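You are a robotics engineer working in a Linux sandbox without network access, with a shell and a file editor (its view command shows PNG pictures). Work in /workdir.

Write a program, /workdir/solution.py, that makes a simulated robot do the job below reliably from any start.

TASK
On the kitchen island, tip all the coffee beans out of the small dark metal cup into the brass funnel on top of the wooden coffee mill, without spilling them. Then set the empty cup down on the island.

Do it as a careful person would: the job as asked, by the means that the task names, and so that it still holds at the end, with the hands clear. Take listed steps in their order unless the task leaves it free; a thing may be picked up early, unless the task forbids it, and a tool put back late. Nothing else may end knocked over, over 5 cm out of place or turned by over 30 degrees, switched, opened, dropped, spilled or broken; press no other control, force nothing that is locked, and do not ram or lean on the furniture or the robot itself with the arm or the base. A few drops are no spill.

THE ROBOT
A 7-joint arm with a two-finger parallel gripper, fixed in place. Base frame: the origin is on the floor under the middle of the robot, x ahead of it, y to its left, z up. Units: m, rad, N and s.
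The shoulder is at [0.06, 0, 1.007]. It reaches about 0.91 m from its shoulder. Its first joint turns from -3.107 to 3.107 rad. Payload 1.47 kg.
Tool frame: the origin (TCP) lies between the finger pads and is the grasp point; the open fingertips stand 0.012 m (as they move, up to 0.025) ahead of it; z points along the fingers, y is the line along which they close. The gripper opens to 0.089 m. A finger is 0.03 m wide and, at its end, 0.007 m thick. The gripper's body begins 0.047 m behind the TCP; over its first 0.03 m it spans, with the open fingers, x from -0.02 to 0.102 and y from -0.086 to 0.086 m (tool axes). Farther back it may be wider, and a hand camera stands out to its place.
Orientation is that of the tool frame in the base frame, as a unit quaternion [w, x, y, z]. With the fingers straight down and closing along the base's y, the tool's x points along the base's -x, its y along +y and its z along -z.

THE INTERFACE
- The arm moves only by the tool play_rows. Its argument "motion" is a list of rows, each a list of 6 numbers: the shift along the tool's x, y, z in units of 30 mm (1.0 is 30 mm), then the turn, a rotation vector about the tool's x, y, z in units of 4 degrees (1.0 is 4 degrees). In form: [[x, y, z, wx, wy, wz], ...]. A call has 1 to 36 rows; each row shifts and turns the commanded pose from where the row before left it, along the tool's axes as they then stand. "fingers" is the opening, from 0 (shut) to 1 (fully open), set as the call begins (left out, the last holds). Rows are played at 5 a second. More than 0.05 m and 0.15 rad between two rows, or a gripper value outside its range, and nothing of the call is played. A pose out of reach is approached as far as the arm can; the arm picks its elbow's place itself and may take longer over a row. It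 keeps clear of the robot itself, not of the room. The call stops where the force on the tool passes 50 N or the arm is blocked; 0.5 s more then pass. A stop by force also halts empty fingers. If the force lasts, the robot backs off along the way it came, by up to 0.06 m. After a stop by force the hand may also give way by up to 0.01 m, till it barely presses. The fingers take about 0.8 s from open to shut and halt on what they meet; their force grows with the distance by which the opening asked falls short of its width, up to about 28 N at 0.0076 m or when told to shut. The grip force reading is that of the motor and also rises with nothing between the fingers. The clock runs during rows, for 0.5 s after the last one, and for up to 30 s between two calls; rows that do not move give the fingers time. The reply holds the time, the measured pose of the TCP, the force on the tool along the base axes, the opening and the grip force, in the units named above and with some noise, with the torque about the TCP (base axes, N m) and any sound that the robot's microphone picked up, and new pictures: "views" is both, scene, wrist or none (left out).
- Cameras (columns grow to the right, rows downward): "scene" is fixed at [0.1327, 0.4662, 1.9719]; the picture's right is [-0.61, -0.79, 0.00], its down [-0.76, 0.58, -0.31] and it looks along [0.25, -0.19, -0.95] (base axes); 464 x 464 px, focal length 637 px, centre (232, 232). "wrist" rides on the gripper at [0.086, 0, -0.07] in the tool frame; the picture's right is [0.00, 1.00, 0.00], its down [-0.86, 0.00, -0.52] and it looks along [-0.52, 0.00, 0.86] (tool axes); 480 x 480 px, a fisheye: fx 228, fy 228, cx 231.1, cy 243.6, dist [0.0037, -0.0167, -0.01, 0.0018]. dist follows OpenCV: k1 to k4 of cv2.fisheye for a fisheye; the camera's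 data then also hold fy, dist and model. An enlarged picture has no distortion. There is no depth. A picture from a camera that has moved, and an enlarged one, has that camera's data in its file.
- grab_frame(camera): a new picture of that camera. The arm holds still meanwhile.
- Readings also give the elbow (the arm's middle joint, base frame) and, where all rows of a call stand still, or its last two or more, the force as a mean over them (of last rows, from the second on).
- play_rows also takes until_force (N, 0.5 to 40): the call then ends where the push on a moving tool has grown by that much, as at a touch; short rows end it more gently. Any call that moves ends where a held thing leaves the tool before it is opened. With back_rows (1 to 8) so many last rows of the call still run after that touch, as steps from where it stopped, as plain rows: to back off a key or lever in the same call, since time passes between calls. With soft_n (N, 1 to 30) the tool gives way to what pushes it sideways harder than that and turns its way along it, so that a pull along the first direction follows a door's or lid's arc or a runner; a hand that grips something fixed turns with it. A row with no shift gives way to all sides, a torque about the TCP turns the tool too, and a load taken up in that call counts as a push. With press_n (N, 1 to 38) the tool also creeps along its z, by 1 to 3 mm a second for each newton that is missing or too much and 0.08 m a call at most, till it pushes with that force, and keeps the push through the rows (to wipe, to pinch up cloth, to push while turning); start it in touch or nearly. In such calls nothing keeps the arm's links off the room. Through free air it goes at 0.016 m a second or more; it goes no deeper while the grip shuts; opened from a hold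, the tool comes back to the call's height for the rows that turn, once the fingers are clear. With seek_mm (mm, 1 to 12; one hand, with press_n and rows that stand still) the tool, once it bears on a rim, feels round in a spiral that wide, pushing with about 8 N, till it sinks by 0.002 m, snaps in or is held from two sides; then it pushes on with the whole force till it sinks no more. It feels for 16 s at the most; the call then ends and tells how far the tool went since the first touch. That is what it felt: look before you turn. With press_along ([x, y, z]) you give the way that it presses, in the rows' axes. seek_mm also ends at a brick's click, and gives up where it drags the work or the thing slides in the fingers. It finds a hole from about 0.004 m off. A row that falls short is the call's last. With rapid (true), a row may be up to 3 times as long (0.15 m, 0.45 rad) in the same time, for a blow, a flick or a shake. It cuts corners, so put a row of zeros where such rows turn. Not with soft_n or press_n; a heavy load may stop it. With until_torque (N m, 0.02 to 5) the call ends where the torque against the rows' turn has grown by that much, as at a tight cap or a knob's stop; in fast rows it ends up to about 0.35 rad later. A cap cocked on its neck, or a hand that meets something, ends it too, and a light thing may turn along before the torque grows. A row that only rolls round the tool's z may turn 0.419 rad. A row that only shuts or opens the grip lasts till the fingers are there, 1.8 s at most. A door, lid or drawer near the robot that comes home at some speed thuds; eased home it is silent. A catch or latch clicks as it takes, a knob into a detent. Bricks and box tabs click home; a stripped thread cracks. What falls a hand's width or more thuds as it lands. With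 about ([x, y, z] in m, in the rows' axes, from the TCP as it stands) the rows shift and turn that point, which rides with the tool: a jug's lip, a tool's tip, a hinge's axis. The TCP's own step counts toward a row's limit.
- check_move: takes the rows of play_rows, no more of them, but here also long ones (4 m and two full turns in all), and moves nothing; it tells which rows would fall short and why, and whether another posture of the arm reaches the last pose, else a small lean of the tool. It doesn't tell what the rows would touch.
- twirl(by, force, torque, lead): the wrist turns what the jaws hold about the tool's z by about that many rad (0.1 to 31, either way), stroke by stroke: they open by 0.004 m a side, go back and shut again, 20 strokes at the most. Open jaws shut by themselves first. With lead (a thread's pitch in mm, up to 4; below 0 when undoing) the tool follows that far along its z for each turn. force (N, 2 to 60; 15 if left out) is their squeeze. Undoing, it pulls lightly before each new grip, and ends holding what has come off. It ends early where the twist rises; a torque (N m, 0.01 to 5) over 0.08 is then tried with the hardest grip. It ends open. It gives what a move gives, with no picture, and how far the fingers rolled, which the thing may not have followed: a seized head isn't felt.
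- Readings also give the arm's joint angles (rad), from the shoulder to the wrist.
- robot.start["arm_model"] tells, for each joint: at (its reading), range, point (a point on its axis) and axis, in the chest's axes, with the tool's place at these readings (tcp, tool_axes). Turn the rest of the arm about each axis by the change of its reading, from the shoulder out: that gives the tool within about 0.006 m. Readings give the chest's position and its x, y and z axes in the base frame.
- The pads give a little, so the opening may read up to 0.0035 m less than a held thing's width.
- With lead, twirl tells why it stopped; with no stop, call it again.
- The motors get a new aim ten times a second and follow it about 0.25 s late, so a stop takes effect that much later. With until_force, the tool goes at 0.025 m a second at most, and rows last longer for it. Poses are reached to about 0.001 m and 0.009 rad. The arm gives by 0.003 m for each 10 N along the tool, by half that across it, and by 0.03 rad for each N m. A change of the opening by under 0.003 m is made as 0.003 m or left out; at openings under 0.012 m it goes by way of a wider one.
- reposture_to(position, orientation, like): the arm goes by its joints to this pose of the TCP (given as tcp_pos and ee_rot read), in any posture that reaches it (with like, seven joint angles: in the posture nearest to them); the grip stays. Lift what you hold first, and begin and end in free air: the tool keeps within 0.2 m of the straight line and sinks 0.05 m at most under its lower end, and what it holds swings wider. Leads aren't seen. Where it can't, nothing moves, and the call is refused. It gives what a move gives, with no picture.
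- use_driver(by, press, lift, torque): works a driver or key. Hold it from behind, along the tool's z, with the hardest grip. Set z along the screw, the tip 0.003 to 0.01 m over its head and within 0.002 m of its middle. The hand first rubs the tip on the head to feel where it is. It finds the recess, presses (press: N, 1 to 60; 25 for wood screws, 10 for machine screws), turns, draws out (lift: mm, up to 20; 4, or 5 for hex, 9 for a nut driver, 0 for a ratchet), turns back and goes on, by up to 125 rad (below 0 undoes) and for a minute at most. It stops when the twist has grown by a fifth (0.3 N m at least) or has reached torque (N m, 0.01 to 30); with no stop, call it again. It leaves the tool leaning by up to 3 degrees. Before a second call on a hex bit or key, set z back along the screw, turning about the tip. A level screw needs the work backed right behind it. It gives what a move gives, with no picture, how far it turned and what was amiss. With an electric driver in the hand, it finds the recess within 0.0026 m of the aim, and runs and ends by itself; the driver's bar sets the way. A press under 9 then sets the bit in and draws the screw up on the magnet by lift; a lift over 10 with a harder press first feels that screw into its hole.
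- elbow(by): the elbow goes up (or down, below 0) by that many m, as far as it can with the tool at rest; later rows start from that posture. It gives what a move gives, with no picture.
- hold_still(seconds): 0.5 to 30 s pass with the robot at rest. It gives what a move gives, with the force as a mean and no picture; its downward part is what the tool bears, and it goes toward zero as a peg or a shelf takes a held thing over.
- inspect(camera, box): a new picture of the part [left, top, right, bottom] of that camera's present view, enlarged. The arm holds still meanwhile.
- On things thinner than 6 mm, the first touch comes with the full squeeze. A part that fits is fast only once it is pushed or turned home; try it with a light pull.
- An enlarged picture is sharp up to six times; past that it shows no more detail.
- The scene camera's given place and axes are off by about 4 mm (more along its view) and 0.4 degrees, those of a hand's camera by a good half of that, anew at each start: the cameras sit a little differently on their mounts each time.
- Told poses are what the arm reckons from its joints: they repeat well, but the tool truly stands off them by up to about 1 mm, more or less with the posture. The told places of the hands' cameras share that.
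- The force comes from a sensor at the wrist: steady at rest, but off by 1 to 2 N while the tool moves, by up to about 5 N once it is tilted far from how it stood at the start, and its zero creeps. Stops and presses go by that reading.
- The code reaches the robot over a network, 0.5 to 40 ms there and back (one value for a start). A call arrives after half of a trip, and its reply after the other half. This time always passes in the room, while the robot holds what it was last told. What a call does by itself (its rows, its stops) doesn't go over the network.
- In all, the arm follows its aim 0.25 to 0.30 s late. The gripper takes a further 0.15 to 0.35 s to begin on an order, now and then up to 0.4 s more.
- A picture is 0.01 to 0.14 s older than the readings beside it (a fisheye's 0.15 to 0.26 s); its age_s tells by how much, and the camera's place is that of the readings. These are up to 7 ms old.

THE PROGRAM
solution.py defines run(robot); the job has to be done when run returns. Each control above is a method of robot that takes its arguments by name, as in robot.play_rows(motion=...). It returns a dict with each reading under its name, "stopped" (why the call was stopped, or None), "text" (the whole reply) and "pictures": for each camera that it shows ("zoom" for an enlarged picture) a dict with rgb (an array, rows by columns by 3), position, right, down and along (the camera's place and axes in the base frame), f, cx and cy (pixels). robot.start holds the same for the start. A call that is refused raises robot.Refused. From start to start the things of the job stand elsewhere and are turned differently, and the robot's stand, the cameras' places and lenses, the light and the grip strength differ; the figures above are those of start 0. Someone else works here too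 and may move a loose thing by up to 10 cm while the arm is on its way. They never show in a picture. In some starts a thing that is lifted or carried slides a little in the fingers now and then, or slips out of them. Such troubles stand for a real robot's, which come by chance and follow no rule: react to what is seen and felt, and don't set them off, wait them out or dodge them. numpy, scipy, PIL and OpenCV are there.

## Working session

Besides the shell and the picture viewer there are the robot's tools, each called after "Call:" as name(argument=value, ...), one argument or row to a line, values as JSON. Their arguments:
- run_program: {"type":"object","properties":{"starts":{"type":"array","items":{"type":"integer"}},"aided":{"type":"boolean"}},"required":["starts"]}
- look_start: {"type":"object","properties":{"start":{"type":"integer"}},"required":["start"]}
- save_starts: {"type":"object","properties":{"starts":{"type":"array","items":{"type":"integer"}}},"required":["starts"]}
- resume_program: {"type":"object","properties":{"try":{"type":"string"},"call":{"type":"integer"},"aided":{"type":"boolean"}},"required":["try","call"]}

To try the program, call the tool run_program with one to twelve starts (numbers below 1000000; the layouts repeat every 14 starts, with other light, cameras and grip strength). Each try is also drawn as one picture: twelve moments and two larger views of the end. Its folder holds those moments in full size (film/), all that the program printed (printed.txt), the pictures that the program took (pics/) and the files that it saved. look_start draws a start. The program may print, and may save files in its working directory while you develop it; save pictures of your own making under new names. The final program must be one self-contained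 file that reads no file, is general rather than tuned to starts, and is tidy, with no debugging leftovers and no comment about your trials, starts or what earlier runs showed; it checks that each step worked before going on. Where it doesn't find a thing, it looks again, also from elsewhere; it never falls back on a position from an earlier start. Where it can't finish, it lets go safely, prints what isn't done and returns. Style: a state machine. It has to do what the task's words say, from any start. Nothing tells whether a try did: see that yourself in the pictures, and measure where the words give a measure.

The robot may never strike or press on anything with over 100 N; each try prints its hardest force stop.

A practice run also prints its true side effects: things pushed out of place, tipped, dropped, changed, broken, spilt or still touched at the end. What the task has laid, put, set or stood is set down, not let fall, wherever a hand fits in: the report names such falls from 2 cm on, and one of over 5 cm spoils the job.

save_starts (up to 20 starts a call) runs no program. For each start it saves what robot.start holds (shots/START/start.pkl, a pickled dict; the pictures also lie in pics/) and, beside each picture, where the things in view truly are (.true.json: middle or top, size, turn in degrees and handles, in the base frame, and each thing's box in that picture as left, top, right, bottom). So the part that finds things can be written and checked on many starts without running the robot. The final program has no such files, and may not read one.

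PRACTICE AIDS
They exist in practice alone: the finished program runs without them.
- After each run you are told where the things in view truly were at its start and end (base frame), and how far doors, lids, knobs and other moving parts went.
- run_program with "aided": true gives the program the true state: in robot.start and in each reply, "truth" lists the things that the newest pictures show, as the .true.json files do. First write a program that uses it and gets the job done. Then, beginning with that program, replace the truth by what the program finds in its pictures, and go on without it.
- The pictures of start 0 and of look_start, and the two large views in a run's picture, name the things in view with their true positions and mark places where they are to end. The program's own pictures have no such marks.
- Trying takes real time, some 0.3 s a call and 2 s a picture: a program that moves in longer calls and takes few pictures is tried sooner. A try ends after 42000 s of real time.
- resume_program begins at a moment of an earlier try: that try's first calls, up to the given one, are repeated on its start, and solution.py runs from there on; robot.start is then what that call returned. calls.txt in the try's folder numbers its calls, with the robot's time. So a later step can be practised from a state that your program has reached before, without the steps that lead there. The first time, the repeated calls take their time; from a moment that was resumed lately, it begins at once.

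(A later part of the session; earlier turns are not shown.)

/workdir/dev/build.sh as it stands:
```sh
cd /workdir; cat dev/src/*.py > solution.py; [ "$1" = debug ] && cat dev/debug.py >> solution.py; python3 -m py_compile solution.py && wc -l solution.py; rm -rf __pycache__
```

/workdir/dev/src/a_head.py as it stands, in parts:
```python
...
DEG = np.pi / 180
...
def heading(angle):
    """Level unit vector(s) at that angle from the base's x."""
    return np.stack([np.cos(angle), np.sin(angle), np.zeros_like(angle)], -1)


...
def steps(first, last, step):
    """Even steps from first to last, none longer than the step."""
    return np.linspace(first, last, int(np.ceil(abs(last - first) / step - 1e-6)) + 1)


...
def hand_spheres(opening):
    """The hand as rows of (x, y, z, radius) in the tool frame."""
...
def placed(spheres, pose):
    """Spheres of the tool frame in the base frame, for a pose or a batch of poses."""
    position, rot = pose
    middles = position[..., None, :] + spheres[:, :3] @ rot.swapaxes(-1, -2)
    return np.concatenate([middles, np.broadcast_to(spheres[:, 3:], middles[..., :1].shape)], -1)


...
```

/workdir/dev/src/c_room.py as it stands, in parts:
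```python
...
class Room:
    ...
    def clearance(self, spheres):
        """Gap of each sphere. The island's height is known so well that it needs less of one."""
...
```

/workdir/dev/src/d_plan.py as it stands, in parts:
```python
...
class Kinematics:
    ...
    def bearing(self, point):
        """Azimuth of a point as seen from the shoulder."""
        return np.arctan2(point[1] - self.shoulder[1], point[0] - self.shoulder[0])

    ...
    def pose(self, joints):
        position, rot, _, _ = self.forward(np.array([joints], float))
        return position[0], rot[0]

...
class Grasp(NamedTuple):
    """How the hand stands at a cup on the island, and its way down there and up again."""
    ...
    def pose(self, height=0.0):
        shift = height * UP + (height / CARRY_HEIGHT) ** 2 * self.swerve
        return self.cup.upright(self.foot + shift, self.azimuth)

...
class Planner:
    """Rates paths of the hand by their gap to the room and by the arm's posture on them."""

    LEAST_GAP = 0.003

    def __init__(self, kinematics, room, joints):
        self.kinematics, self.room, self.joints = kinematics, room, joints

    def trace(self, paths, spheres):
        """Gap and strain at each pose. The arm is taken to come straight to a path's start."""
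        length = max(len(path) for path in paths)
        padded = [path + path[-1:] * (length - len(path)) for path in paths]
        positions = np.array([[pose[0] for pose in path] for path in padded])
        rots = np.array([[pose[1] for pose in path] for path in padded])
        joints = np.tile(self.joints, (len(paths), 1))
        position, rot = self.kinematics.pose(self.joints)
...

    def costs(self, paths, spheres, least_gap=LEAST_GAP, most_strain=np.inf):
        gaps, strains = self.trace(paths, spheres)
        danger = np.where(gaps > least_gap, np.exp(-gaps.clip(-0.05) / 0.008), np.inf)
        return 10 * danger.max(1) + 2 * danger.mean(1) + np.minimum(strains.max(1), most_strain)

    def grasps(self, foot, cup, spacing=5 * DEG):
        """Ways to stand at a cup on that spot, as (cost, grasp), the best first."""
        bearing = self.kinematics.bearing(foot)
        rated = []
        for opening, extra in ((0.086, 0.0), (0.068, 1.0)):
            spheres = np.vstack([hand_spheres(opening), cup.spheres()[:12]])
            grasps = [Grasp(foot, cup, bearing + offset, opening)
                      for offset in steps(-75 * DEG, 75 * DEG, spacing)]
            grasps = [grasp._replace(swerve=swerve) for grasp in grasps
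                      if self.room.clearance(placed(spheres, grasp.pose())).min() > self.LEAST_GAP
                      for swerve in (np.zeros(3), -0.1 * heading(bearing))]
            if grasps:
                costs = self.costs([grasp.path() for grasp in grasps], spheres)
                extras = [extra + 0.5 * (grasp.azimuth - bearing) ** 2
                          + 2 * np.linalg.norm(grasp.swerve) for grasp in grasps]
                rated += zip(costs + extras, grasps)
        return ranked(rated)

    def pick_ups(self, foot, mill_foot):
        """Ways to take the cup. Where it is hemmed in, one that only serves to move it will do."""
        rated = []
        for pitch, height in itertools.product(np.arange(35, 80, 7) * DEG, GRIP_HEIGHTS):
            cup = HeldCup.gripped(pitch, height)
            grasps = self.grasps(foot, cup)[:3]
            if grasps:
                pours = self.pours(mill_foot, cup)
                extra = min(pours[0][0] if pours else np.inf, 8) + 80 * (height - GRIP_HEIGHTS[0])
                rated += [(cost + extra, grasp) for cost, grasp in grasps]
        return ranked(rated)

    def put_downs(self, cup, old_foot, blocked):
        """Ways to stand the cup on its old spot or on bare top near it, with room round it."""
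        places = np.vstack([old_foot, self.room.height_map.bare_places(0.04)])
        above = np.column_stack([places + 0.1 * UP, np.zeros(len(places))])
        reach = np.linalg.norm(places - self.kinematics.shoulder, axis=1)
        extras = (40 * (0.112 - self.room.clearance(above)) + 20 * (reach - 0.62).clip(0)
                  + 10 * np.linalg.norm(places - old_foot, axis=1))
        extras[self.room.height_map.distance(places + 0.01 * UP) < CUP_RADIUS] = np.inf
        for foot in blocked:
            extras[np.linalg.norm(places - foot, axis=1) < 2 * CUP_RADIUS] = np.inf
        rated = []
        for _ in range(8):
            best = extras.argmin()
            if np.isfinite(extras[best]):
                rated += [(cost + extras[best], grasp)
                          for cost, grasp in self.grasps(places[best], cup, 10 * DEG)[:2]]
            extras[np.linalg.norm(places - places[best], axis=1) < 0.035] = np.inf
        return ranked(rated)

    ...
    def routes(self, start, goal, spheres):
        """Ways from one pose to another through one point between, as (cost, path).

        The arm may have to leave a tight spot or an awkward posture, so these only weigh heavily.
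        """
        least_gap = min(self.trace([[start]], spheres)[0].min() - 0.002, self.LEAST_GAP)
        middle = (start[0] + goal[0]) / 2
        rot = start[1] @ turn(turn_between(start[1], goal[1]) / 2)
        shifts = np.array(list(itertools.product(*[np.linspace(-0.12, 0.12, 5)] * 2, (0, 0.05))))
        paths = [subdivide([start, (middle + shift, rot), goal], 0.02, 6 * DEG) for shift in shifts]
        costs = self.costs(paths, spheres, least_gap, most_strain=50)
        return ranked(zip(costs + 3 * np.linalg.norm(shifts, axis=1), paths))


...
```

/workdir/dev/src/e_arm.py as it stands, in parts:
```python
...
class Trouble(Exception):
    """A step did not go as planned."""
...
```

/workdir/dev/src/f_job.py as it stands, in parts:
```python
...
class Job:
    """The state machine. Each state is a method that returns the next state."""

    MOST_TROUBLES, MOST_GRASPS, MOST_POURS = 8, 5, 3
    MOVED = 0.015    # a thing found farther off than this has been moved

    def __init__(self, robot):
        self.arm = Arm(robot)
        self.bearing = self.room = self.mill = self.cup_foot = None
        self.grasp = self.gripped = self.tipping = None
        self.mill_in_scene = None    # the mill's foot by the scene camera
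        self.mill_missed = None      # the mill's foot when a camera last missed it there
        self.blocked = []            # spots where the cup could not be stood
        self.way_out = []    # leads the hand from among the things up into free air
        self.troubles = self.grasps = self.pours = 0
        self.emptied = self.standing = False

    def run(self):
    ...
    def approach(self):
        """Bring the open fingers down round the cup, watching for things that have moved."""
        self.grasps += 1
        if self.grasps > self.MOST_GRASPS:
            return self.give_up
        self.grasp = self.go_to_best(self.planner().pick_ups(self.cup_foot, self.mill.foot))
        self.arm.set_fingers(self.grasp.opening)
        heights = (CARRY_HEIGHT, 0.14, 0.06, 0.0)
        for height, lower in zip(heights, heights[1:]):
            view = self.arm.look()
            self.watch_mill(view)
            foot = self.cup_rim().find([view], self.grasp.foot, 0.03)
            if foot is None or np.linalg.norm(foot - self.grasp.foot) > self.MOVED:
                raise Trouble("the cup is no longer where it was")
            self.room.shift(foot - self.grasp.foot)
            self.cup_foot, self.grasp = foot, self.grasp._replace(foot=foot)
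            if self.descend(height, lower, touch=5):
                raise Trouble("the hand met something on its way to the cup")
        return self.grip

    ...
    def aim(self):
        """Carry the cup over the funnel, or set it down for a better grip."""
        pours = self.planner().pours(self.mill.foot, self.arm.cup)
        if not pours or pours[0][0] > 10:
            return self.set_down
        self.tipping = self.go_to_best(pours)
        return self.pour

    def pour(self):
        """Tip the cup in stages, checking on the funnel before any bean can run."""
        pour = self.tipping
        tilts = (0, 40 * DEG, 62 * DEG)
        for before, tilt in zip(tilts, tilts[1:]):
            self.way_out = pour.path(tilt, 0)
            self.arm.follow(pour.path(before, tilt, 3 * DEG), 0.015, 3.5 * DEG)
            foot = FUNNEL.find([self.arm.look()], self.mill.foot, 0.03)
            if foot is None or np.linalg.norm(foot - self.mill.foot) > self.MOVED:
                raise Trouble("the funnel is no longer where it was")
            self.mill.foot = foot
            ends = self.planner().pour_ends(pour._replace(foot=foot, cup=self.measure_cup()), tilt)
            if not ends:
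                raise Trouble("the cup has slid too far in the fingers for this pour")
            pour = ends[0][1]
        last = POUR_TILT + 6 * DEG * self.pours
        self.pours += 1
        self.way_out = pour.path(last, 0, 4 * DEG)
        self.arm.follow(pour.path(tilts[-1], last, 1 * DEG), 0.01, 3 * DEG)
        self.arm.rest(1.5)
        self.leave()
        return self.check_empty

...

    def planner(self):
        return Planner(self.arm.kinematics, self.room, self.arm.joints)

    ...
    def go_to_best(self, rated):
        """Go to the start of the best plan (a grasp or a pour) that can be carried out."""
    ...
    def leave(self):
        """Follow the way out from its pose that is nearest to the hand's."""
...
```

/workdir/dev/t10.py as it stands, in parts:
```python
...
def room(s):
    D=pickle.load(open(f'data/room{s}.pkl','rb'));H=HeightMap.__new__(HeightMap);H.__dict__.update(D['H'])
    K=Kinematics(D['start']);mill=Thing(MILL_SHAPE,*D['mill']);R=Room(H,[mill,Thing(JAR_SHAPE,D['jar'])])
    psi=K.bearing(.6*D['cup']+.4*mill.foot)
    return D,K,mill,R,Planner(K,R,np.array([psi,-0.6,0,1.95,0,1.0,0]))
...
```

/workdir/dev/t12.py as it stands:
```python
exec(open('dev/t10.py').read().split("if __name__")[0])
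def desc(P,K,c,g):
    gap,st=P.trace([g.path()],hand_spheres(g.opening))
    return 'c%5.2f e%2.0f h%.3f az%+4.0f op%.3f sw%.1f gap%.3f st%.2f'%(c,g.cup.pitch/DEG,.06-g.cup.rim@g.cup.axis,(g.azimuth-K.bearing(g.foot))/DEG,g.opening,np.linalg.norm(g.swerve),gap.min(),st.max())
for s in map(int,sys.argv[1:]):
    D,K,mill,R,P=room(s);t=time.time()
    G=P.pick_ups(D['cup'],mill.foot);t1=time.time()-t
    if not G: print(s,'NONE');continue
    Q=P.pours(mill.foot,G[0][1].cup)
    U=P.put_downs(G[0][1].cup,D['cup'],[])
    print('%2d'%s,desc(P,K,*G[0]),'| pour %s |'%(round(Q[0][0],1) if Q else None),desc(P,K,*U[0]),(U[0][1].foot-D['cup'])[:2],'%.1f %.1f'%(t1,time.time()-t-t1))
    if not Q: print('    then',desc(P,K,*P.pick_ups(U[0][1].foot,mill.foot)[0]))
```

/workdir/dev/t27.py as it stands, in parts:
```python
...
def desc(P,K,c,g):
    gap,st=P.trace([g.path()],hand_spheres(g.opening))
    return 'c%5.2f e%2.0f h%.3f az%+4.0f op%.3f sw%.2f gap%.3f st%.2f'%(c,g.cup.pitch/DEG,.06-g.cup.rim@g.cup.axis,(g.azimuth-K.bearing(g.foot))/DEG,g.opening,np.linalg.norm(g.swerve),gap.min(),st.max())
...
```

```bash
cd /workdir && cp -r dev/src dev/src_v2 && python3 - <<'EOF'
import re
def sub(f,a,b):
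    s=open(f).read(); assert s.count(a)==1,(f,a,s.count(a)); open(f,'w').write(s.replace(a,b))
f='dev/src/d_plan.py'
sub(f,'''    LEAST_GAP = 0.003

    def __init__(self, kinematics, room, joints):
        self.kinematics, self.room, self.joints = kinematics, room, joints
''','''    def __init__(self, kinematics, room, joints, least_gap=0.003):
        self.kinematics, self.room, self.joints = kinematics, room, joints
        self.least_gap = least_gap
''')
sub(f,'''    def costs(self, paths, spheres, least_gap=LEAST_GAP, most_strain=np.inf):
        gaps, strains = self.trace(paths, spheres)
        danger = np.where(gaps > least_gap, np.exp(-gaps.clip(-0.05) / 0.008), np.inf)
''','''    def costs(self, paths, spheres, leeway=0.0, most_strain=np.inf):
        gaps, strains = self.trace(paths, spheres)
        danger = np.where(gaps + leeway > self.least_gap, np.exp(-gaps.clip(-0.05) / 0.008), np.inf)
''')
sub(f,'''        bearing = self.kinematics.bearing(foot)
        rated = []
        for opening, extra in ((0.086, 0.0), (0.068, 1.0)):
            spheres = np.vstack([hand_spheres(opening), cup.spheres()[:12]])
            grasps = [Grasp(foot, cup, bearing + offset, opening)
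                      for offset in steps(-75 * DEG, 75 * DEG, spacing)]
            grasps = [grasp._replace(swerve=swerve) for grasp in grasps
                      if self.room.clearance(placed(spheres, grasp.pose())).min() > self.LEAST_GAP
                      for swerve in (np.zeros(3), -0.1 * heading(bearing))]
''','''        bearing = self.kinematics.bearing(foot)
        rim = cup.spheres()[:12] - [0, 0, 0, 0.01]    # the cup itself may stand against something
        rated = []
        for opening, extra in ((0.086, 0.0), (0.068, 1.0)):
            spheres = np.vstack([hand_spheres(opening), rim])
            grasps = [Grasp(foot, cup, bearing + offset, opening)
                      for offset in steps(-widest, widest, spacing)]
            grasps = [grasp._replace(swerve=-back * heading(azimuth)) for grasp in grasps
                      if self.room.clearance(placed(spheres, grasp.pose())).min() > self.least_gap
                      for back, azimuth in ((0.0, 0.0), (0.1, bearing), (0.06, grasp.azimuth))]
''')
sub(f,"def grasps(self, foot, cup, spacing=5 * DEG):","def grasps(self, foot, cup, widest, spacing):")
sub(f,"grasps = self.grasps(foot, cup)[:3]","grasps = self.grasps(foot, cup, 100 * DEG, 5 * DEG)[:3]")
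sub(f,"self.grasps(places[best], cup, 10 * DEG)[:2]]","self.grasps(places[best], cup, 70 * DEG, 10 * DEG)[:2]]")
sub(f,"        least_gap = min(self.trace([[start]], spheres)[0].min() - 0.002, self.LEAST_GAP)\n","        leeway = max(self.least_gap + 0.002 - self.trace([[start]], spheres)[0].min(), 0)\n")
sub(f,"self.costs(paths, spheres, least_gap, most_strain=50)","self.costs(paths, spheres, leeway, most_strain=50)")
f='dev/src/f_job.py'
sub(f,"MOST_TROUBLES, MOST_GRASPS, MOST_POURS = 8, 5, 3","MOST_TROUBLES, MOST_GRASPS, MOST_AIMS, MOST_POURS = 10, 8, 3, 3")
sub(f,"self.troubles = self.grasps = self.pours = 0","self.troubles = self.grasps = self.aims = self.pours = 0")
sub(f,'''        self.grasp = self.go_to_best(self.planner().pick_ups(self.cup_foot, self.mill.foot))
''','''        feet = self.cup_foot, self.mill.foot
        self.grasp = self.go_to_best(    # where it is tight, the margins of the map must suffice
            self.planner().pick_ups(*feet) or self.planner(least_gap=-0.002).pick_ups(*feet))
''')
sub(f,'''        self.standing = False
        return self.lift''','''        self.standing, self.aims = False, 0
        return self.lift''')
sub(f,'''        pours = self.planner().pours(self.mill.foot, self.arm.cup)
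        if not pours or pours[0][0] > 10:
''','''        self.aims += 1
        pours = self.planner().pours(self.mill.foot, self.arm.cup)
        if not pours or pours[0][0] > 10 or self.aims > self.MOST_AIMS:
''')
sub(f,'''            if not ends:
                raise Trouble("the cup has slid too far in the fingers for this pour")
''','''            if not ends:    # the cup has slid too far in the fingers for this pour
                self.leave()
                return self.aim
''')
sub(f,'''    def planner(self):
        return Planner(self.arm.kinematics, self.room, self.arm.joints)''','''    def planner(self, **options):
        return Planner(self.arm.kinematics, self.room, self.arm.joints, **options)''')
EOF
cat > dev/t29.py <<'EOF'
exec(open('dev/t27.py').read().split("def job")[0])
for s,d in ((3,(-.057,.027)),(5,(.095,.03)),(5,(.069,-.052)),(6,(.021,.05)),(1,(-.012,.025)),(1,(-.009,.027)),(8,(-.002,.063)),(11,(-.01,-.007)),(0,(.011,.003))):
    D,K,mill,R,P=room(s);foot=D['cup']+[*d,0]
    for lg in (0.003,-0.002):
        P.least_gap=lg;t=time.time();G=P.pick_ups(foot,mill.foot)
        print(s,d,lg,desc(P,K,*G[0]) if G else 'NONE','%.1f'%(time.time()-t))
        if G: break
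EOF
export OMP_NUM_THREADS=1 OPENBLAS_NUM_THREADS=1; python3 dev/t29.py & python3 dev/t12.py 0 1 2 3 4 11 12 > /tmp/o12; wait; cat /tmp/o12
```

```text
3 (-0.057, 0.027) 0.003 c 8.11 e35 h0.040 az  +0 op0.086 sw0.00 gap0.010 st0.00 6.9
5 (0.095, 0.03) 0.003 NONE 0.6
5 (0.095, 0.03) -0.002 NONE 1.1
5 (0.069, -0.052) 0.003 NONE 0.5
5 (0.069, -0.052) -0.002 NONE 0.5
6 (0.021, 0.05) 0.003 c 7.43 e49 h0.040 az +40 op0.086 sw0.00 gap0.014 st0.42 6.5
1 (-0.012, 0.025) 0.003 c 9.21 e56 h0.040 az +70 op0.086 sw0.10 gap0.010 st0.49 4.5
1 (-0.009, 0.027) 0.003 c 9.65 e56 h0.040 az +75 op0.086 sw0.10 gap0.011 st0.55 4.4
8 (-0.002, 0.063) 0.003 c 7.30 e35 h0.040 az  +0 op0.068 sw0.00 gap0.011 st0.00 6.5
11 (-0.01, -0.007) 0.003 c16.74 e70 h0.062 az -40 op0.086 sw0.10 gap0.004 st0.40 1.0
0 (0.011, 0.003) 0.003 c15.55 e77 h0.051 az -25 op0.086 sw0.06 gap0.004 st0.01 0.7
 0 c12.56 e77 h0.051 az +75 op0.086 sw0.1 gap0.012 st0.26 | pour None | c 1.55 e77 h0.051 az  +0 op0.086 sw0.0 gap0.037 st0.00 [-0.005 -0.117] 1.0 1.6
    then c 4.62 e56 h0.040 az -25 op0.086 sw0.0 gap0.025 st0.10
 1 c 7.90 e56 h0.051 az +50 op0.086 sw0.1 gap0.012 st0.24 | pour 4.0 | c 1.04 e56 h0.051 az  +0 op0.086 sw0.0 gap0.044 st0.00 [-0.053 -0.064] 6.8 1.9
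 2 c 4.69 e49 h0.040 az -30 op0.086 sw0.0 gap0.025 st0.44 | pour 3.6 | c 1.78 e49 h0.040 az  +0 op0.086 sw0.0 gap0.029 st0.00 [-0.08   0.087] 11.4 1.5
 3 c 7.90 e49 h0.040 az -25 op0.068 sw0.0 gap0.011 st0.39 | pour 3.7 | c 2.08 e49 h0.040 az -10 op0.086 sw0.0 gap0.025 st0.05 [-0.071 -0.04 ] 6.4 1.7
 4 c11.38 e42 h0.051 az +25 op0.068 sw0.0 gap0.006 st0.27 | pour 3.8 | c 2.12 e42 h0.051 az  +0 op0.086 sw0.0 gap0.029 st0.00 [-0.009 -0.089] 3.9 1.7
11 c14.20 e70 h0.062 az -25 op0.086 sw0.1 gap0.007 st0.09 | pour None | c 2.92 e70 h0.062 az  +0 op0.086 sw0.0 gap0.033 st0.00 [-0.118 -0.168] 1.3 1.7
    then c 4.50 e49 h0.040 az  +0 op0.086 sw0.0 gap0.022 st0.00
12 c 7.50 e56 h0.040 az -10 op0.068 sw0.0 gap0.012 st0.01 | pour 4.1 | c 2.64 e56 h0.040 az +50 op0.086 sw0.0 gap0.029 st0.32 [-0.077 -0.013] 10.7 1.6
```

```bash
cd /workdir && sh dev/build.sh debug
```

```text
1336 solution.py
```

Call:
run_program(
  starts=[1,21,22,23,24,25,26,27],
)

```text
start 1: the program ran to its end; ended at 189 s after 77 calls; force stops 0; side effects: none; picture: runs/021_start1/film.png
truly, at the start (base frame, m): bean cup middle [0.712, 0.199, 0.93], turned -139.0 degrees; coffee mill middle [0.706, -0.069, 0.998], turned 158.0 degrees; mill crank middle [0.619, -0.033, 1.053], turned to -0.0 degrees (shut 0.0, open 360.0)
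truly, at the end (base frame, m): bean cup middle [0.664, 0.138, 0.93], turned 167.0 degrees; coffee mill middle [0.706, -0.069, 0.998], turned 158.0 degrees; mill crank middle [0.619, -0.033, 1.053], turned to -0.0 degrees (shut 0.0, open 360.0); sponge middle [0.53, 0.106, 0.916]; strawberry middle [0.452, 0.227, 0.919], turned 65.0 degrees; strawberry middle [0.4, 0.237, 0.919], turned 55.0 degrees; berry punnet middle [0.435, 0.244, 0.91], turned -135.0 degrees
truly, parts that move: mill crank turns from 0 (shut) to 360 (open) degrees: -0 at the start, -0 to -0 on the way, -0 at the end; mill drawer slides from 0 (shut) to 75 (open) mm: 0 at the start, 0 to 0 on the way, 0 at the end; soda maker head slides from 0 (shut) to 131 (open) mm: 0.5 at the start, 0.5 to 0.5 on the way, 0.5 at the end; kitchen scale tare button slides from 0 (shut) to 2 (open) mm: -0 at the start, -0 to -0 on the way, -0 at the end

start 21: the program ran to its end; ended at 182 s after 75 calls; force stops 0; side effects: none; picture: runs/021_start21/film.png
truly, at the start (base frame, m): bean cup middle [0.198, 0.545, 0.93], turned 111.0 degrees; coffee mill middle [0.49, 0.513, 0.998], turned 162.0 degrees; mill crank middle [0.4, 0.542, 1.053], turned to -0.0 degrees (shut 0.0, open 360.0)
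truly, at the end (base frame, m): bean cup middle [0.198, 0.545, 0.93], turned 110.0 degrees; coffee mill middle [0.49, 0.513, 0.998], turned 162.0 degrees; mill crank middle [0.4, 0.542, 1.053], turned to -0.0 degrees (shut 0.0, open 360.0); sponge middle [0.25, 0.45, 0.916]; strawberry middle [0.109, 0.48, 0.919], turned 110.0 degrees; strawberry middle [0.065, 0.45, 0.919], turned 100.0 degrees; berry punnet middle [0.085, 0.48, 0.91], turned -90.0 degrees
truly, parts that move: mill crank turns from 0 (shut) to 360 (open) degrees: -0 at the start, -0 to -0 on the way, -0 at the end; mill drawer slides from 0 (shut) to 75 (open) mm: 0 at the start, 0 to 0 on the way, 0 at the end; soda maker head slides from 0 (shut) to 131 (open) mm: 0.5 at the start, 0.5 to 0.5 on the way, 0.5 at the end; kitchen scale tare button slides from 0 (shut) to 2 (open) mm: -0 at the start, -0 to -0 on the way, -0 at the end

start 22: the program ran to its end; ended at 187 s after 76 calls; force stops 0; side effects: none; picture: runs/021_start22/film.png
truly, at the start (base frame, m): bean cup middle [0.253, 0.558, 0.93], turned 173.0 degrees; coffee mill middle [0.549, 0.432, 0.998], turned -90.0 degrees
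truly, at the end (base frame, m): bean cup middle [0.37, 0.544, 0.93], turned 174.0 degrees; coffee mill middle [0.549, 0.432, 0.998], turned -90.0 degrees; mill crank middle [0.55, 0.338, 1.053], turned to -0.0 degrees (shut 0.0, open 360.0); sponge middle [0.3, 0.45, 0.916]; strawberry middle [0.159, 0.48, 0.919], turned 110.0 degrees; strawberry middle [0.115, 0.45, 0.919], turned 100.0 degrees; berry punnet middle [0.135, 0.48, 0.91], turned -90.0 degrees
truly, parts that move: mill crank turns from 0 (shut) to 360 (open) degrees: -0 at the start, -0 to -0 on the way, -0 at the end; mill drawer slides from 0 (shut) to 75 (open) mm: 0 at the start, 0 to 0 on the way, 0 at the end; soda maker head slides from 0 (shut) to 131 (open) mm: 0.5 at the start, 0.5 to 0.5 on the way, 0.5 at the end; kitchen scale tare button slides from 0 (shut) to 2 (open) mm: -0 at the start, -0 to -0 on the way, -0 at the end

start 23: the program ran to its end; ended at 182 s after 74 calls; force stops 0; side effects: none; picture: runs/021_start23/film.png
truly, at the start (base frame, m): bean cup middle [0.344, 0.344, 0.93], turned 85.0 degrees; coffee mill middle [0.489, 0.315, 0.998], turned -4.0 degrees; strawberry middle [0.065, 0.35, 0.919], turned 100.0 degrees; strawberry middle [0.109, 0.38, 0.919], turned 110.0 degrees; strawberry middle [0.063, 0.41, 0.919], turned 90.0 degrees; berry punnet middle [0.085, 0.38, 0.91], turned -90.0 degrees
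truly, at the end (base frame, m): bean cup middle [0.345, 0.343, 0.93], turned 84.0 degrees; coffee mill middle [0.489, 0.315, 0.998], turned -5.0 degrees; mill crank middle [0.583, 0.308, 1.053], turned to 0.0 degrees (shut 0.0, open 360.0); mill drawer middle [0.487, 0.294, 0.931], slid to 0.0 (shut 0.0, open 0.075); sponge middle [0.25, 0.35, 0.916]; soda maker head middle [0.422, 0.667, 1.328], slid to 0.0005 (shut 0.0, open 0.131); gas cylinder middle [0.43, 0.588, 1.047], turned -90.0 degrees
truly, parts that move: soda maker head slides from 0 (shut) to 131 (open) mm: 0.5 at the start, 0.5 to 0.5 on the way, 0.5 at the end; mill crank turns from 0 (shut) to 360 (open) degrees: 0 at the start, 0 to 0 on the way, 0 at the end; mill drawer slides from 0 (shut) to 75 (open) mm: 0 at the start, 0 to 0 on the way, 0 at the end; kitchen scale tare button slides from 0 (shut) to 2 (open) mm: -0 at the start, -0 to -0 on the way, -0 at the end

start 24: the program ran to its end; ended at 178 s after 77 calls; force stops 0; side effects: none; picture: runs/021_start24/film.png
truly, at the start (base frame, m): bean cup middle [0.181, 0.541, 0.93], turned -180.0 degrees; coffee mill middle [0.371, 0.458, 0.998], turned 79.0 degrees
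truly, at the end (base frame, m): bean cup middle [0.181, 0.541, 0.93], turned 178.0 degrees; coffee mill middle [0.371, 0.458, 0.998], turned 79.0 degrees; mill crank middle [0.388, 0.551, 1.053], turned to -0.0 degrees (shut 0.0, open 360.0); sponge middle [0.2, 0.45, 0.916]; mill drawer middle [0.392, 0.454, 0.931], slid to 0.0 (shut 0.0, open 0.075); strawberry middle [0.059, 0.48, 0.919], turned 110.0 degrees; strawberry middle [0.015, 0.45, 0.919], turned 100.0 degrees; soda maker head middle [0.372, 0.767, 1.328], slid to 0.0005 (shut 0.0, open 0.131)
truly, parts that move: mill crank turns from 0 (shut) to 360 (open) degrees: -0 at the start, -0 to -0 on the way, -0 at the end; mill drawer slides from 0 (shut) to 75 (open) mm: 0 at the start, 0 to 0 on the way, 0 at the end; soda maker head slides from 0 (shut) to 131 (open) mm: 0.5 at the start, 0.5 to 0.5 on the way, 0.5 at the end; kitchen scale tare button slides from 0 (shut) to 2 (open) mm: -0 at the start, -0 to -0 on the way, -0 at the end

start 25: the program ran to its end; ended at 293 s after 131 calls; force stops 0; side effects: none; picture: runs/021_start25/film.png
truly, at the start (base frame, m): bean cup middle [0.367, 0.67, 0.93], turned -17.0 degrees; coffee mill middle [0.43, 0.477, 0.998], turned -7.0 degrees; strawberry middle [0.115, 0.4, 0.919], turned 100.0 degrees
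truly, at the end (base frame, m): bean cup middle [0.251, 0.504, 0.93], turned 25.0 degrees; coffee mill middle [0.43, 0.477, 0.998], turned -7.0 degrees; sponge middle [0.3, 0.4, 0.916]; mill crank middle [0.523, 0.466, 1.053], turned to -0.0 degrees (shut 0.0, open 360.0); strawberry middle [0.159, 0.43, 0.919], turned 110.0 degrees; strawberry middle [0.115, 0.4, 0.919], turned 100.0 degrees; berry punnet middle [0.135, 0.43, 0.91], turned -90.0 degrees; strawberry middle [0.113, 0.46, 0.919], turned 90.0 degrees; mill drawer middle [0.427, 0.456, 0.931], slid to 0.0 (shut 0.0, open 0.075); soda maker head middle [0.472, 0.717, 1.328], slid to 0.0005 (shut 0.0, open 0.131)
truly, parts that move: mill crank turns from 0 (shut) to 360 (open) degrees: -0 at the start, -0 to -0 on the way, -0 at the end; mill drawer slides from 0 (shut) to 75 (open) mm: 0 at the start, 0 to 0 on the way, 0 at the end; soda maker head slides from 0 (shut) to 131 (open) mm: 0.5 at the start, 0.5 to 0.5 on the way, 0.5 at the end; kitchen scale tare button slides from 0 (shut) to 2 (open) mm: -0 at the start, -0 to -0 on the way, -0 at the end; egg boiler lid turns from 0 (shut) to 100 (open) degrees: -0 at the start, -0 to -0 on the way, -0 at the end

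start 26: the program ran to its end; ended at 186 s after 76 calls; force stops 0; side effects: none; picture: runs/021_start26/film.png
truly, at the start (base frame, m): bean cup middle [0.246, 0.494, 0.93], turned -151.0 degrees; coffee mill middle [0.392, 0.448, 0.998], turned -120.0 degrees; mill crank middle [0.345, 0.366, 1.053], turned to -0.0 degrees (shut 0.0, open 360.0); strawberry middle [0.065, 0.4, 0.919], turned 100.0 degrees; strawberry middle [0.109, 0.43, 0.919], turned 110.0 degrees
truly, at the end (base frame, m): bean cup middle [-0.072, 0.522, 0.93], turned -103.0 degrees; coffee mill middle [0.392, 0.448, 0.998], turned -120.0 degrees; mill crank middle [0.345, 0.366, 1.053], turned to -0.0 degrees (shut 0.0, open 360.0); sponge middle [0.25, 0.4, 0.916]; mill drawer middle [0.374, 0.459, 0.931], slid to 0.0 (shut 0.0, open 0.075); strawberry middle [0.109, 0.43, 0.919], turned 110.0 degrees; soda maker head middle [0.422, 0.717, 1.328], slid to 0.0005 (shut 0.0, open 0.131); strawberry middle [0.065, 0.4, 0.919], turned 100.0 degrees; berry punnet middle [0.085, 0.43, 0.91], turned -90.0 degrees; strawberry middle [0.063, 0.46, 0.919], turned 90.0 degrees; gas cylinder middle [0.43, 0.638, 1.047], turned -90.0 degrees
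truly, parts that move: mill crank turns from 0 (shut) to 360 (open) degrees: -0 at the start, -0 to -0 on the way, -0 at the end; mill drawer slides from 0 (shut) to 75 (open) mm: 0 at the start, 0 to 0 on the way, 0 at the end; soda maker head slides from 0 (shut) to 131 (open) mm: 0.5 at the start, 0.5 to 0.5 on the way, 0.5 at the end; kitchen scale tare button slides from 0 (shut) to 2 (open) mm: -0 at the start, -0 to -0 on the way, -0 at the end

start 27: the program ran to its end; ended at 185 s after 75 calls; force stops 0; side effects: none; picture: runs/021_start27/film.png
truly, at the start (base frame, m): bean cup middle [0.325, 0.573, 0.93], turned -131.0 degrees; coffee mill middle [0.485, 0.49, 0.998], turned 27.0 degrees
truly, at the end (base frame, m): bean cup middle [0.324, 0.574, 0.93], turned -135.0 degrees; coffee mill middle [0.485, 0.49, 0.998], turned 27.0 degrees; sponge middle [0.3, 0.45, 0.916]; strawberry middle [0.159, 0.48, 0.919], turned 110.0 degrees; strawberry middle [0.115, 0.45, 0.919], turned 100.0 degrees; berry punnet middle [0.135, 0.48, 0.91], turned -90.0 degrees; mill crank middle [0.569, 0.533, 1.053], turned to -0.0 degrees (shut 0.0, open 360.0)
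truly, parts that move: mill crank turns from 0 (shut) to 360 (open) degrees: -0 at the start, -0 to -0 on the way, -0 at the end; mill drawer slides from 0 (shut) to 75 (open) mm: 0 at the start, 0 to 0 on the way, 0 at the end; soda maker head slides from 0 (shut) to 131 (open) mm: 0.5 at the start, 0.5 to 0.5 on the way, 0.5 at the end; kitchen scale tare button slides from 0 (shut) to 2 (open) mm: -0 at the start, -0 to -0 on the way, -0 at the end
```

```bash
cd /workdir && for s in 1 21 22 23 24 25 26 27; do echo "--- $s"; grep -E "plan|held|beans|camera|refused|follow" runs/021_start$s/debug.txt | sed 's/np.float64//; s/stopped in row.*got//' | cut -c1-200; done
```

```text
--- 1
   camera error [-1.146  1.335 -0.793]
   plan Grasp rank 0 cost 8.07 foot [0.713 0.197 0.9  ] e 56 rim 0.009 az +50 (0.086, array([-0.024, -0.055, -0.   ])) gap 0.012 strain 0.25
   held [ 0.7  0.  -0.8] depth 0.0081 pitch 53.9
   plan Pour rank 0 cost 3.72 foot [ 0.708 -0.07   0.9  ] e 54 rim 0.008 az -60 ((0.5585053606381855), 0.006) gap 0.016 strain 0.52
   held [ 0.7  0.  -0.6] depth 0.0083 pitch 53.9
   held [ 0.8  0.  -1.1] depth 0.0079 pitch 54.2
   held [ 0.4  0.  -0.3] depth 0.0087 pitch 53.9
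   beans mm2 0
   plan Grasp rank 0 cost 1.17 foot [0.66  0.134 0.9  ] e 54 rim 0.009 az +0 (0.086, array([-0., -0., -0.])) gap 0.045 strain 0.04
   held [-0.4  0.  -0.6] depth 0.0084 pitch 50.4
   follow dq 0.13 pred [ 0.543  0.238 -0.279  2.185  0.424  0.041 -0.343] got [ 0.665  0.206 -0.412  2.169  0.407  0.099 -0.321]  [-0.1, 0.4, -0.4] [0.6606, 0.1348, 0.9519]
--- 21
   camera error [ 0.672 -1.505 -2.403]
   plan Grasp rank 0 cost 5.71 foot [0.2   0.548 0.9  ] e 35 rim 0.009 az +0 (0.086, array([-0., -0., -0.])) gap 0.020 strain 0.00
   held [-0.5  0.  -1.5] depth 0.0075 pitch 35.2
   plan Pour rank 0 cost 3.76 foot [0.493 0.515 0.9  ] e 35 rim 0.007 az +36 ((-0.5585053606381855), 0.006) gap 0.016 strain 0.77
   held [-0.4  0.  -1.5] depth 0.0074 pitch 35.9
   held [-0.2  0.  -1.5] depth 0.0075 pitch 34.7
   held [-0.   0.  -1.4] depth 0.0075 pitch 37.3
   beans mm2 0
   plan Grasp rank 0 cost 1.72 foot [0.198 0.545 0.9  ] e 37 rim 0.008 az +0 (0.086, array([-0., -0., -0.])) gap 0.020 strain 0.02
   held [-0.2  0.  -1.1] depth 0.0078 pitch 36.4
   follow dq 0.07 pred [ 1.595  0.155 -0.308  2.528 -0.115 -0.473  0.122] got [ 1.597  0.093 -0.288  2.524 -0.052 -0.407  0.061]  [-1.8, -1.0, -0.5] [0.1982, 0.5445, 0.9519]
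--- 22
   camera error [ 2.404  1.067 -4.916]
   plan Grasp rank 0 cost 4.99 foot [0.25  0.562 0.9  ] e 49 rim 0.020 az -5 (0.086, array([-0., -0., -0.])) gap 0.018 strain 0.03
   held [-0.6  0.   4.6] depth 0.0246 pitch 48.6
   plan Pour rank 0 cost 3.82 foot [0.551 0.422 0.9  ] e 49 rim 0.025 az -48 ((0.5585053606381855), 0.006) gap 0.017 strain 0.87
   held [-0.2  0.   8.5] depth 0.0284 pitch 49.4
   held [-0.5  0.   8. ] depth 0.0280 pitch 49.0
   held [-0.8  0.  11.6] depth 0.0316 pitch 49.5
   beans mm2 0
   plan Grasp rank 0 cost 2.66 foot [0.374 0.538 0.9  ] e 50 rim 0.032 az +10 (0.086, array([-0., -0., -0.])) gap 0.021 strain 0.02
   held [ 0.   0.  16.8] depth 0.0367 pitch 49.1
   follow dq 0.09 pred [ 0.79   0.319  0.333  2.138  0.703 -0.01  -0.853] got [ 0.846  0.267  0.258  2.138  0.632  0.051 -0.764]  [0.6, -0.1, -1.1] [0.3734, 0.5389, 0.9263]
--- 23
   camera error [-1.948 -0.271 -2.916]
   plan Grasp rank 0 cost 4.24 foot [0.342 0.345 0.9  ] e 49 rim 0.020 az -20 (0.086, array([-0., -0., -0.])) gap 0.026 strain 0.10
   held [0.7 0.  2.3] depth 0.0223 pitch 49.1
   plan Pour rank 0 cost 3.78 foot [0.492 0.315 0.9  ] e 49 rim 0.022 az -48 ((0.5585053606381855), 0.006) gap 0.016 strain 0.76
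   held [0.7 0.  2.2] depth 0.0222 pitch 49.0
   held [1.4 0.  2.3] depth 0.0223 pitch 50.3
   held [-0.4  0.   2.7] depth 0.0227 pitch 47.9
   beans mm2 0
   plan Grasp rank 0 cost 1.68 foot [0.344 0.344 0.9  ] e 48 rim 0.023 az -20 (0.086, array([-0., -0., -0.])) gap 0.024 strain 0.15
   held [0.7 0.  2.7] depth 0.0227 pitch 49.2
   follow dq 0.20 pred [ 0.088 -0.366  0.765  2.746 -0.667 -0.015  1.044] got [ 0.29  -0.387  0.588  2.735 -0.572  0.072  0.942]  [-0.8, -0.5, -0.1] [0.3444, 0.3453, 0.9393]
--- 24
   camera error [ 3.854 -2.587 -7.395]
   plan Grasp rank 0 cost 4.43 foot [0.18  0.543 0.9  ] e 49 rim 0.020 az +20 (0.086, array([-0., -0., -0.])) gap 0.027 strain 0.27
   held [1.3 0.  0.7] depth 0.0207 pitch 48.0
   plan Pour rank 0 cost 3.97 foot [0.373 0.458 0.9  ] e 48 rim 0.021 az +48 ((-0.5585053606381855), 0.006) gap 0.015 strain 0.77
   held [1.2 0.  0.9] depth 0.0209 pitch 49.0
   held [1.2 0.  1. ] depth 0.0210 pitch 49.8
   held [1. 0. 1.] depth 0.0210 pitch 48.1
   beans mm2 0
   plan Grasp rank 0 cost 2.00 foot [0.181 0.541 0.9  ] e 48 rim 0.021 az +20 (0.086, array([-0., -0., -0.])) gap 0.027 strain 0.33
   held [0.7 0.  1.3] depth 0.0212 pitch 47.6
   follow dq 0.14 pred [ 1.22   0.095  0.175  2.284  1.32   0.198 -1.555] got [ 1.215  0.047  0.173  2.297  1.183  0.215 -1.414]  [-0.3, 0.2, -0.4] [0.1806, 0.5424, 0.9399]
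--- 25
   camera error [ 2.597  2.244 -5.784]
   plan Grasp rank 0 cost 14.25 foot [0.367 0.677 0.9  ] e 70 rim -0.002 az -30 (0.086, array([-0.041, -0.091, -0.   ])) gap 0.008 strain 0.39
   held [3.2 0.  2. ] depth -0.0000 pitch 69.2
   plan Grasp rank 0 cost 3.04 foot [0.25  0.503 0.9  ] e 69 rim -0.000 az +0 (0.086, array([-0., -0., -0.])) gap 0.031 strain 0.01
   held [3.8 0.  4.7] depth 0.0027 pitch 70.0
   follow dq 0.05 pred [ 0.875  0.063  0.336  2.186 -0.039  0.547  0.027] got [ 0.869  0.031  0.34   2.162 -0.012  0.6    0.007]  [0.1, -0.3, -0.7] [0.2515, 0.5059, 0.9566]
   plan Grasp rank 0 cost 5.90 foot [0.25  0.508 0.9  ] e 49 rim 0.020 az +60 (0.086, array([-0., -0., -0.])) gap 0.019 strain 0.61
   held [0.8 0.  1.4] depth 0.0214 pitch 50.9
   plan Pour rank 0 cost 3.86 foot [0.433 0.476 0.9  ] e 51 rim 0.021 az +48 ((-0.5585053606381855), 0.006) gap 0.017 strain 0.94
   held [0.1 0.  1.3] depth 0.0213 pitch 48.3
   held [0.8 0.  1.1] depth 0.0211 pitch 48.8
   held [-0.9  0.   3.1] depth 0.0231 pitch 48.2
   beans mm2 0
   plan Grasp rank 0 cost 3.02 foot [0.25  0.504 0.9  ] e 48 rim 0.023 az +60 (0.086, array([-0., -0., -0.])) gap 0.018 strain 0.61
   held [-0.6  0.   3.5] depth 0.0234 pitch 51.6
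   follow dq 0.05 pred [ 0.937  0.179  0.074  2.098  0.885  0.844 -1.851] got [ 0.932  0.141  0.075  2.082  0.846  0.881 -1.798]  [0.4, -0.7, -0.3] [0.2512, 0.5024, 0.9388]
--- 26
   camera error [ 0.841 -2.387 -0.954]
   plan Grasp rank 0 cost 7.11 foot [0.244 0.497 0.9  ] e 56 rim 0.020 az -10 (0.068, array([-0., -0., -0.])) gap 0.013 strain 0.01
   held [-0.1  0.   1.4] depth 0.0213 pitch 54.4
   plan Pour rank 0 cost 4.21 foot [0.392 0.448 0.9  ] e 54 rim 0.021 az -60 ((0.5585053606381855), 0.0) gap 0.011 strain 0.77
   held [-0.1  0.   1.3] depth 0.0213 pitch 54.9
   held [0.2 0.  1.5] depth 0.0215 pitch 56.6
   held [-0.1  0.   2.6] depth 0.0226 pitch 59.0
   beans mm2 0
   plan Grasp rank 0 cost 3.40 foot [-0.072  0.521  0.9  ] e 59 rim 0.023 az +0 (0.086, array([-0., -0., -0.])) gap 0.031 strain 0.01
   held [-0.6  0.   1.6] depth 0.0216 pitch 53.1
   follow dq 0.17 pred [ 1.464  0.033  0.34   2.469 -0.093 -0.002  0.074] got [ 1.478 -0.023  0.349  2.449  0.077  0.073 -0.065]  [0.4, -0.4, -0.1] [-0.0717, 0.5213, 0.9403]
--- 27
   camera error [ 1.359 -0.997 -4.596]
   plan Grasp rank 0 cost 4.19 foot [0.322 0.578 0.9  ] e 49 rim 0.020 az -5 (0.086, array([-0., -0., -0.])) gap 0.030 strain 0.00
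   held [-0.1  0.   1.8] depth 0.0217 pitch 48.4
   plan Pour rank 0 cost 3.79 foot [0.487 0.488 0.9  ] e 48 rim 0.022 az -60 ((0.5585053606381855), 0.006) gap 0.016 strain 0.64
   held [0.  0.  1.5] depth 0.0215 pitch 48.3
   held [0.2 0.  1.6] depth 0.0215 pitch 48.9
   held [-0.8  0.   2.3] depth 0.0223 pitch 48.2
   beans mm2 0
   plan Grasp rank 0 cost 1.98 foot [0.324 0.573 0.9  ] e 48 rim 0.022 az -10 (0.086, array([-0., -0., -0.])) gap 0.026 strain 0.06
   held [-0.8  0.   1.9] depth 0.0219 pitch 46.4
   follow dq 0.13 pred [ 1.332  0.318 -0.299  2.086 -0.979 -0.012  1.103] got [ 1.25   0.262 -0.194  2.101 -0.86   0.038  0.969]  [-0.5, -0.2, 0.5] [0.325, 0.5725, 0.9406]
```

View /workdir/runs/021_start26/film.png

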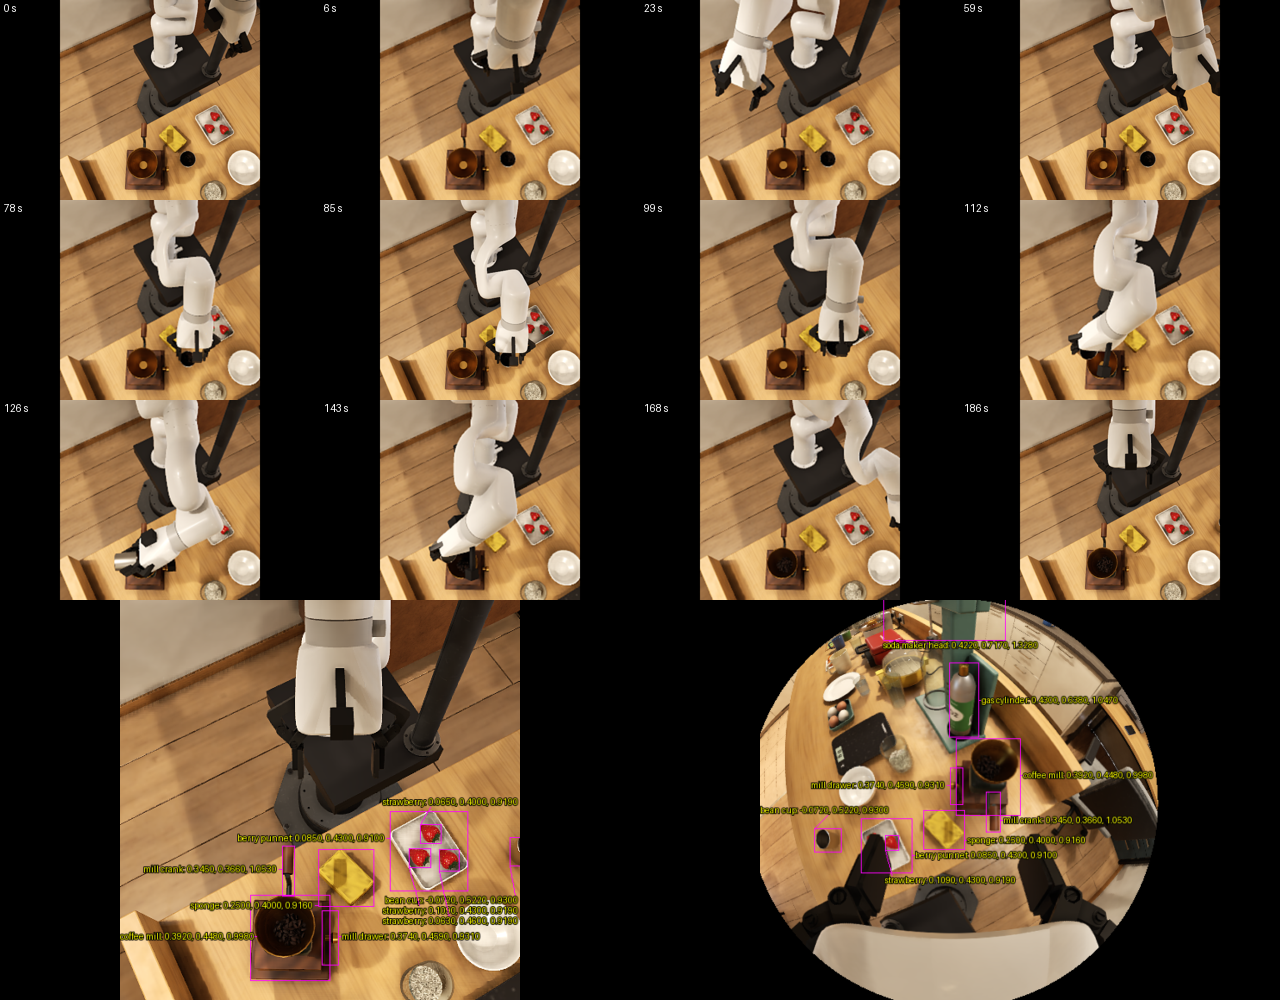

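```bash
cd /workdir && grep -E "find|==" runs/021_start22/debug.txt | cut -c1-90; for r in runs/020_* runs/021_*; do echo $r $(grep -m1 "find funnel 10" $r/debug.txt | cut -c22-60) "|" $(grep -A3 -m1 "== pour" $r/debug.txt | grep funnel | cut -c21-60 | tr '\n' ' '); done; ls runs/021_start23/ runs/021_start23/film
```

```text
== prepare t 0.0 q [ 1.166 -0.084  0.18   0.909  0.03   2.314 -1.772]
   find cup 1 scene [0.2535, 0.5538] score 0.96
   find funnel 1 scene [0.5455, 0.4298] score 0.85
== survey t 10.4 q [ 1.164 -0.742  0.023  2.059  0.024  1.04  -0.016]
   find funnel 10 fish [0.5451, 0.4291] score 0.68
   find cup 10 fish [0.2502, 0.5623] score 0.71
   find jar 10 fish [0.2785, 0.6897] score 0.27
   find funnel 1 scene [0.5451, 0.4291] score 0.88
== approach t 58.4 q [ 1.274 -0.571  0.072  2.047  0.086  0.876 -0.063]
   find funnel 1 scene [0.5451, 0.4291] score 0.89
   find cup 1 fish [0.2537, 0.5566] score 0.99
   find funnel 1 scene [0.5451, 0.4291] score 0.88
   find cup 1 fish [0.2549, 0.5566] score 0.99
   find funnel 1 scene [0.5451, 0.4291] score 0.90
   find cup 1 fish [0.2564, 0.5551] score 0.96
== grip t 90.3 q [ 1.143  0.138  0.017  2.281 -0.579  0.007  0.581]
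   find cup 1 fish [0.2569, 0.5551] score 0.80
== lift t 93.8 q [ 1.136  0.138  0.028  2.279 -0.567  0.012  0.569]
   find funnel 1 scene [0.5451, 0.4291] score 0.90
== aim t 101.2 q [ 1.058 -0.119  0.176  1.901 -0.058  0.644  0.112]
== pour t 106.1 q [ 0.817  0.124  0.049  1.553 -0.67   1.115  1.189]
   find funnel 1 fish [0.5503, 0.4323] score 0.89
   find funnel 1 fish [0.5488, 0.4313] score 0.79
== check_empty t 149.2 q [ 0.801  0.148  0.084  1.527 -0.67   1.131  1.199]
== set_down t 151.0 q [ 0.801  0.148  0.084  1.527 -0.67   1.131  1.197]
   find funnel 1 fish [0.5504, 0.4265] score 0.94
   find rim 1 fish [0.3738, 0.5409] score 0.64
== withdraw t 182.8 q [ 0.908  0.005  0.105  1.798  0.225  0.646 -0.34 ]
runs/020_start0 h [0.4434, 0.3305] score 0.73 | h [0.442, 0.3306] score 0.89
runs/020_start1 h [0.7077, -0.0704] score 0.74 |
runs/020_start2 h [0.5738, 0.0437] score 0.83 | h [0.5724, 0.0446] score 0.92 h [0.5719, 0.0446] score 0.77
runs/020_start3 h [0.3371, 0.4405] score 0.80 | h [0.3371, 0.4386] score 0.86 h [0.3371, 0.4371] score 0.79
runs/020_start4 h [0.5266, 0.4554] score 0.59 | h [0.5227, 0.4535] score 0.87 h [0.5222, 0.4535] score 0.76
runs/020_start5 h [0.5106, 0.3835] score 0.75 | h [0.5071, 0.3843] score 0.88 h [0.5056, 0.3828] score 0.78
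runs/020_start6 h [0.4058, 0.4344] score 0.79 | h [0.4058, 0.4325] score 0.91 h [0.4058, 0.431] score 0.83
runs/021_start1 h [0.7076, -0.0702] score 0.75 | h [0.7066, -0.0697] score 0.90 h [0.7066, -0.0682] score 0.77
runs/021_start21 h [0.494, 0.5185] score 0.56 | h [0.4932, 0.513] score 0.87 h [0.4922, 0.5115] score 0.88
runs/021_start22 h [0.5451, 0.4291] score 0.68 | h [0.5503, 0.4323] score 0.89 h [0.5488, 0.4313] score 0.79
runs/021_start23 h [0.4902, 0.315] score 0.74 | h [0.4881, 0.3175] score 0.85 h [0.4866, 0.3155] score 0.74
runs/021_start24 h [0.3723, 0.46] score 0.73 | h [0.3731, 0.4581] score 0.91 h [0.3731, 0.4566] score 0.86
runs/021_start25 h [0.4321, 0.4807] score 0.67 | h [0.4325, 0.4772] score 0.90 h [0.4325, 0.4752] score 0.89
runs/021_start26 h [0.3921, 0.451] score 0.76 | h [0.3906, 0.4506] score 0.87 h [0.3891, 0.4501] score 0.72
runs/021_start27 h [0.485, 0.4932] score 0.65 | h [0.4839, 0.492] score 0.89 h [0.4834, 0.4915] score 0.72
runs/021_start23/:
calls.txt
debug.txt
film
film.png
log.pkl
pics
printed.txt
solution.py

runs/021_start23/film:
00_0s.png
01_6s.png
02_17s.png
03_28s.png
04_72s.png
05_87s.png
06_96s.png
07_112s.png
08_127s.png
09_143s.png
10_166s.png
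11_182s.png
```

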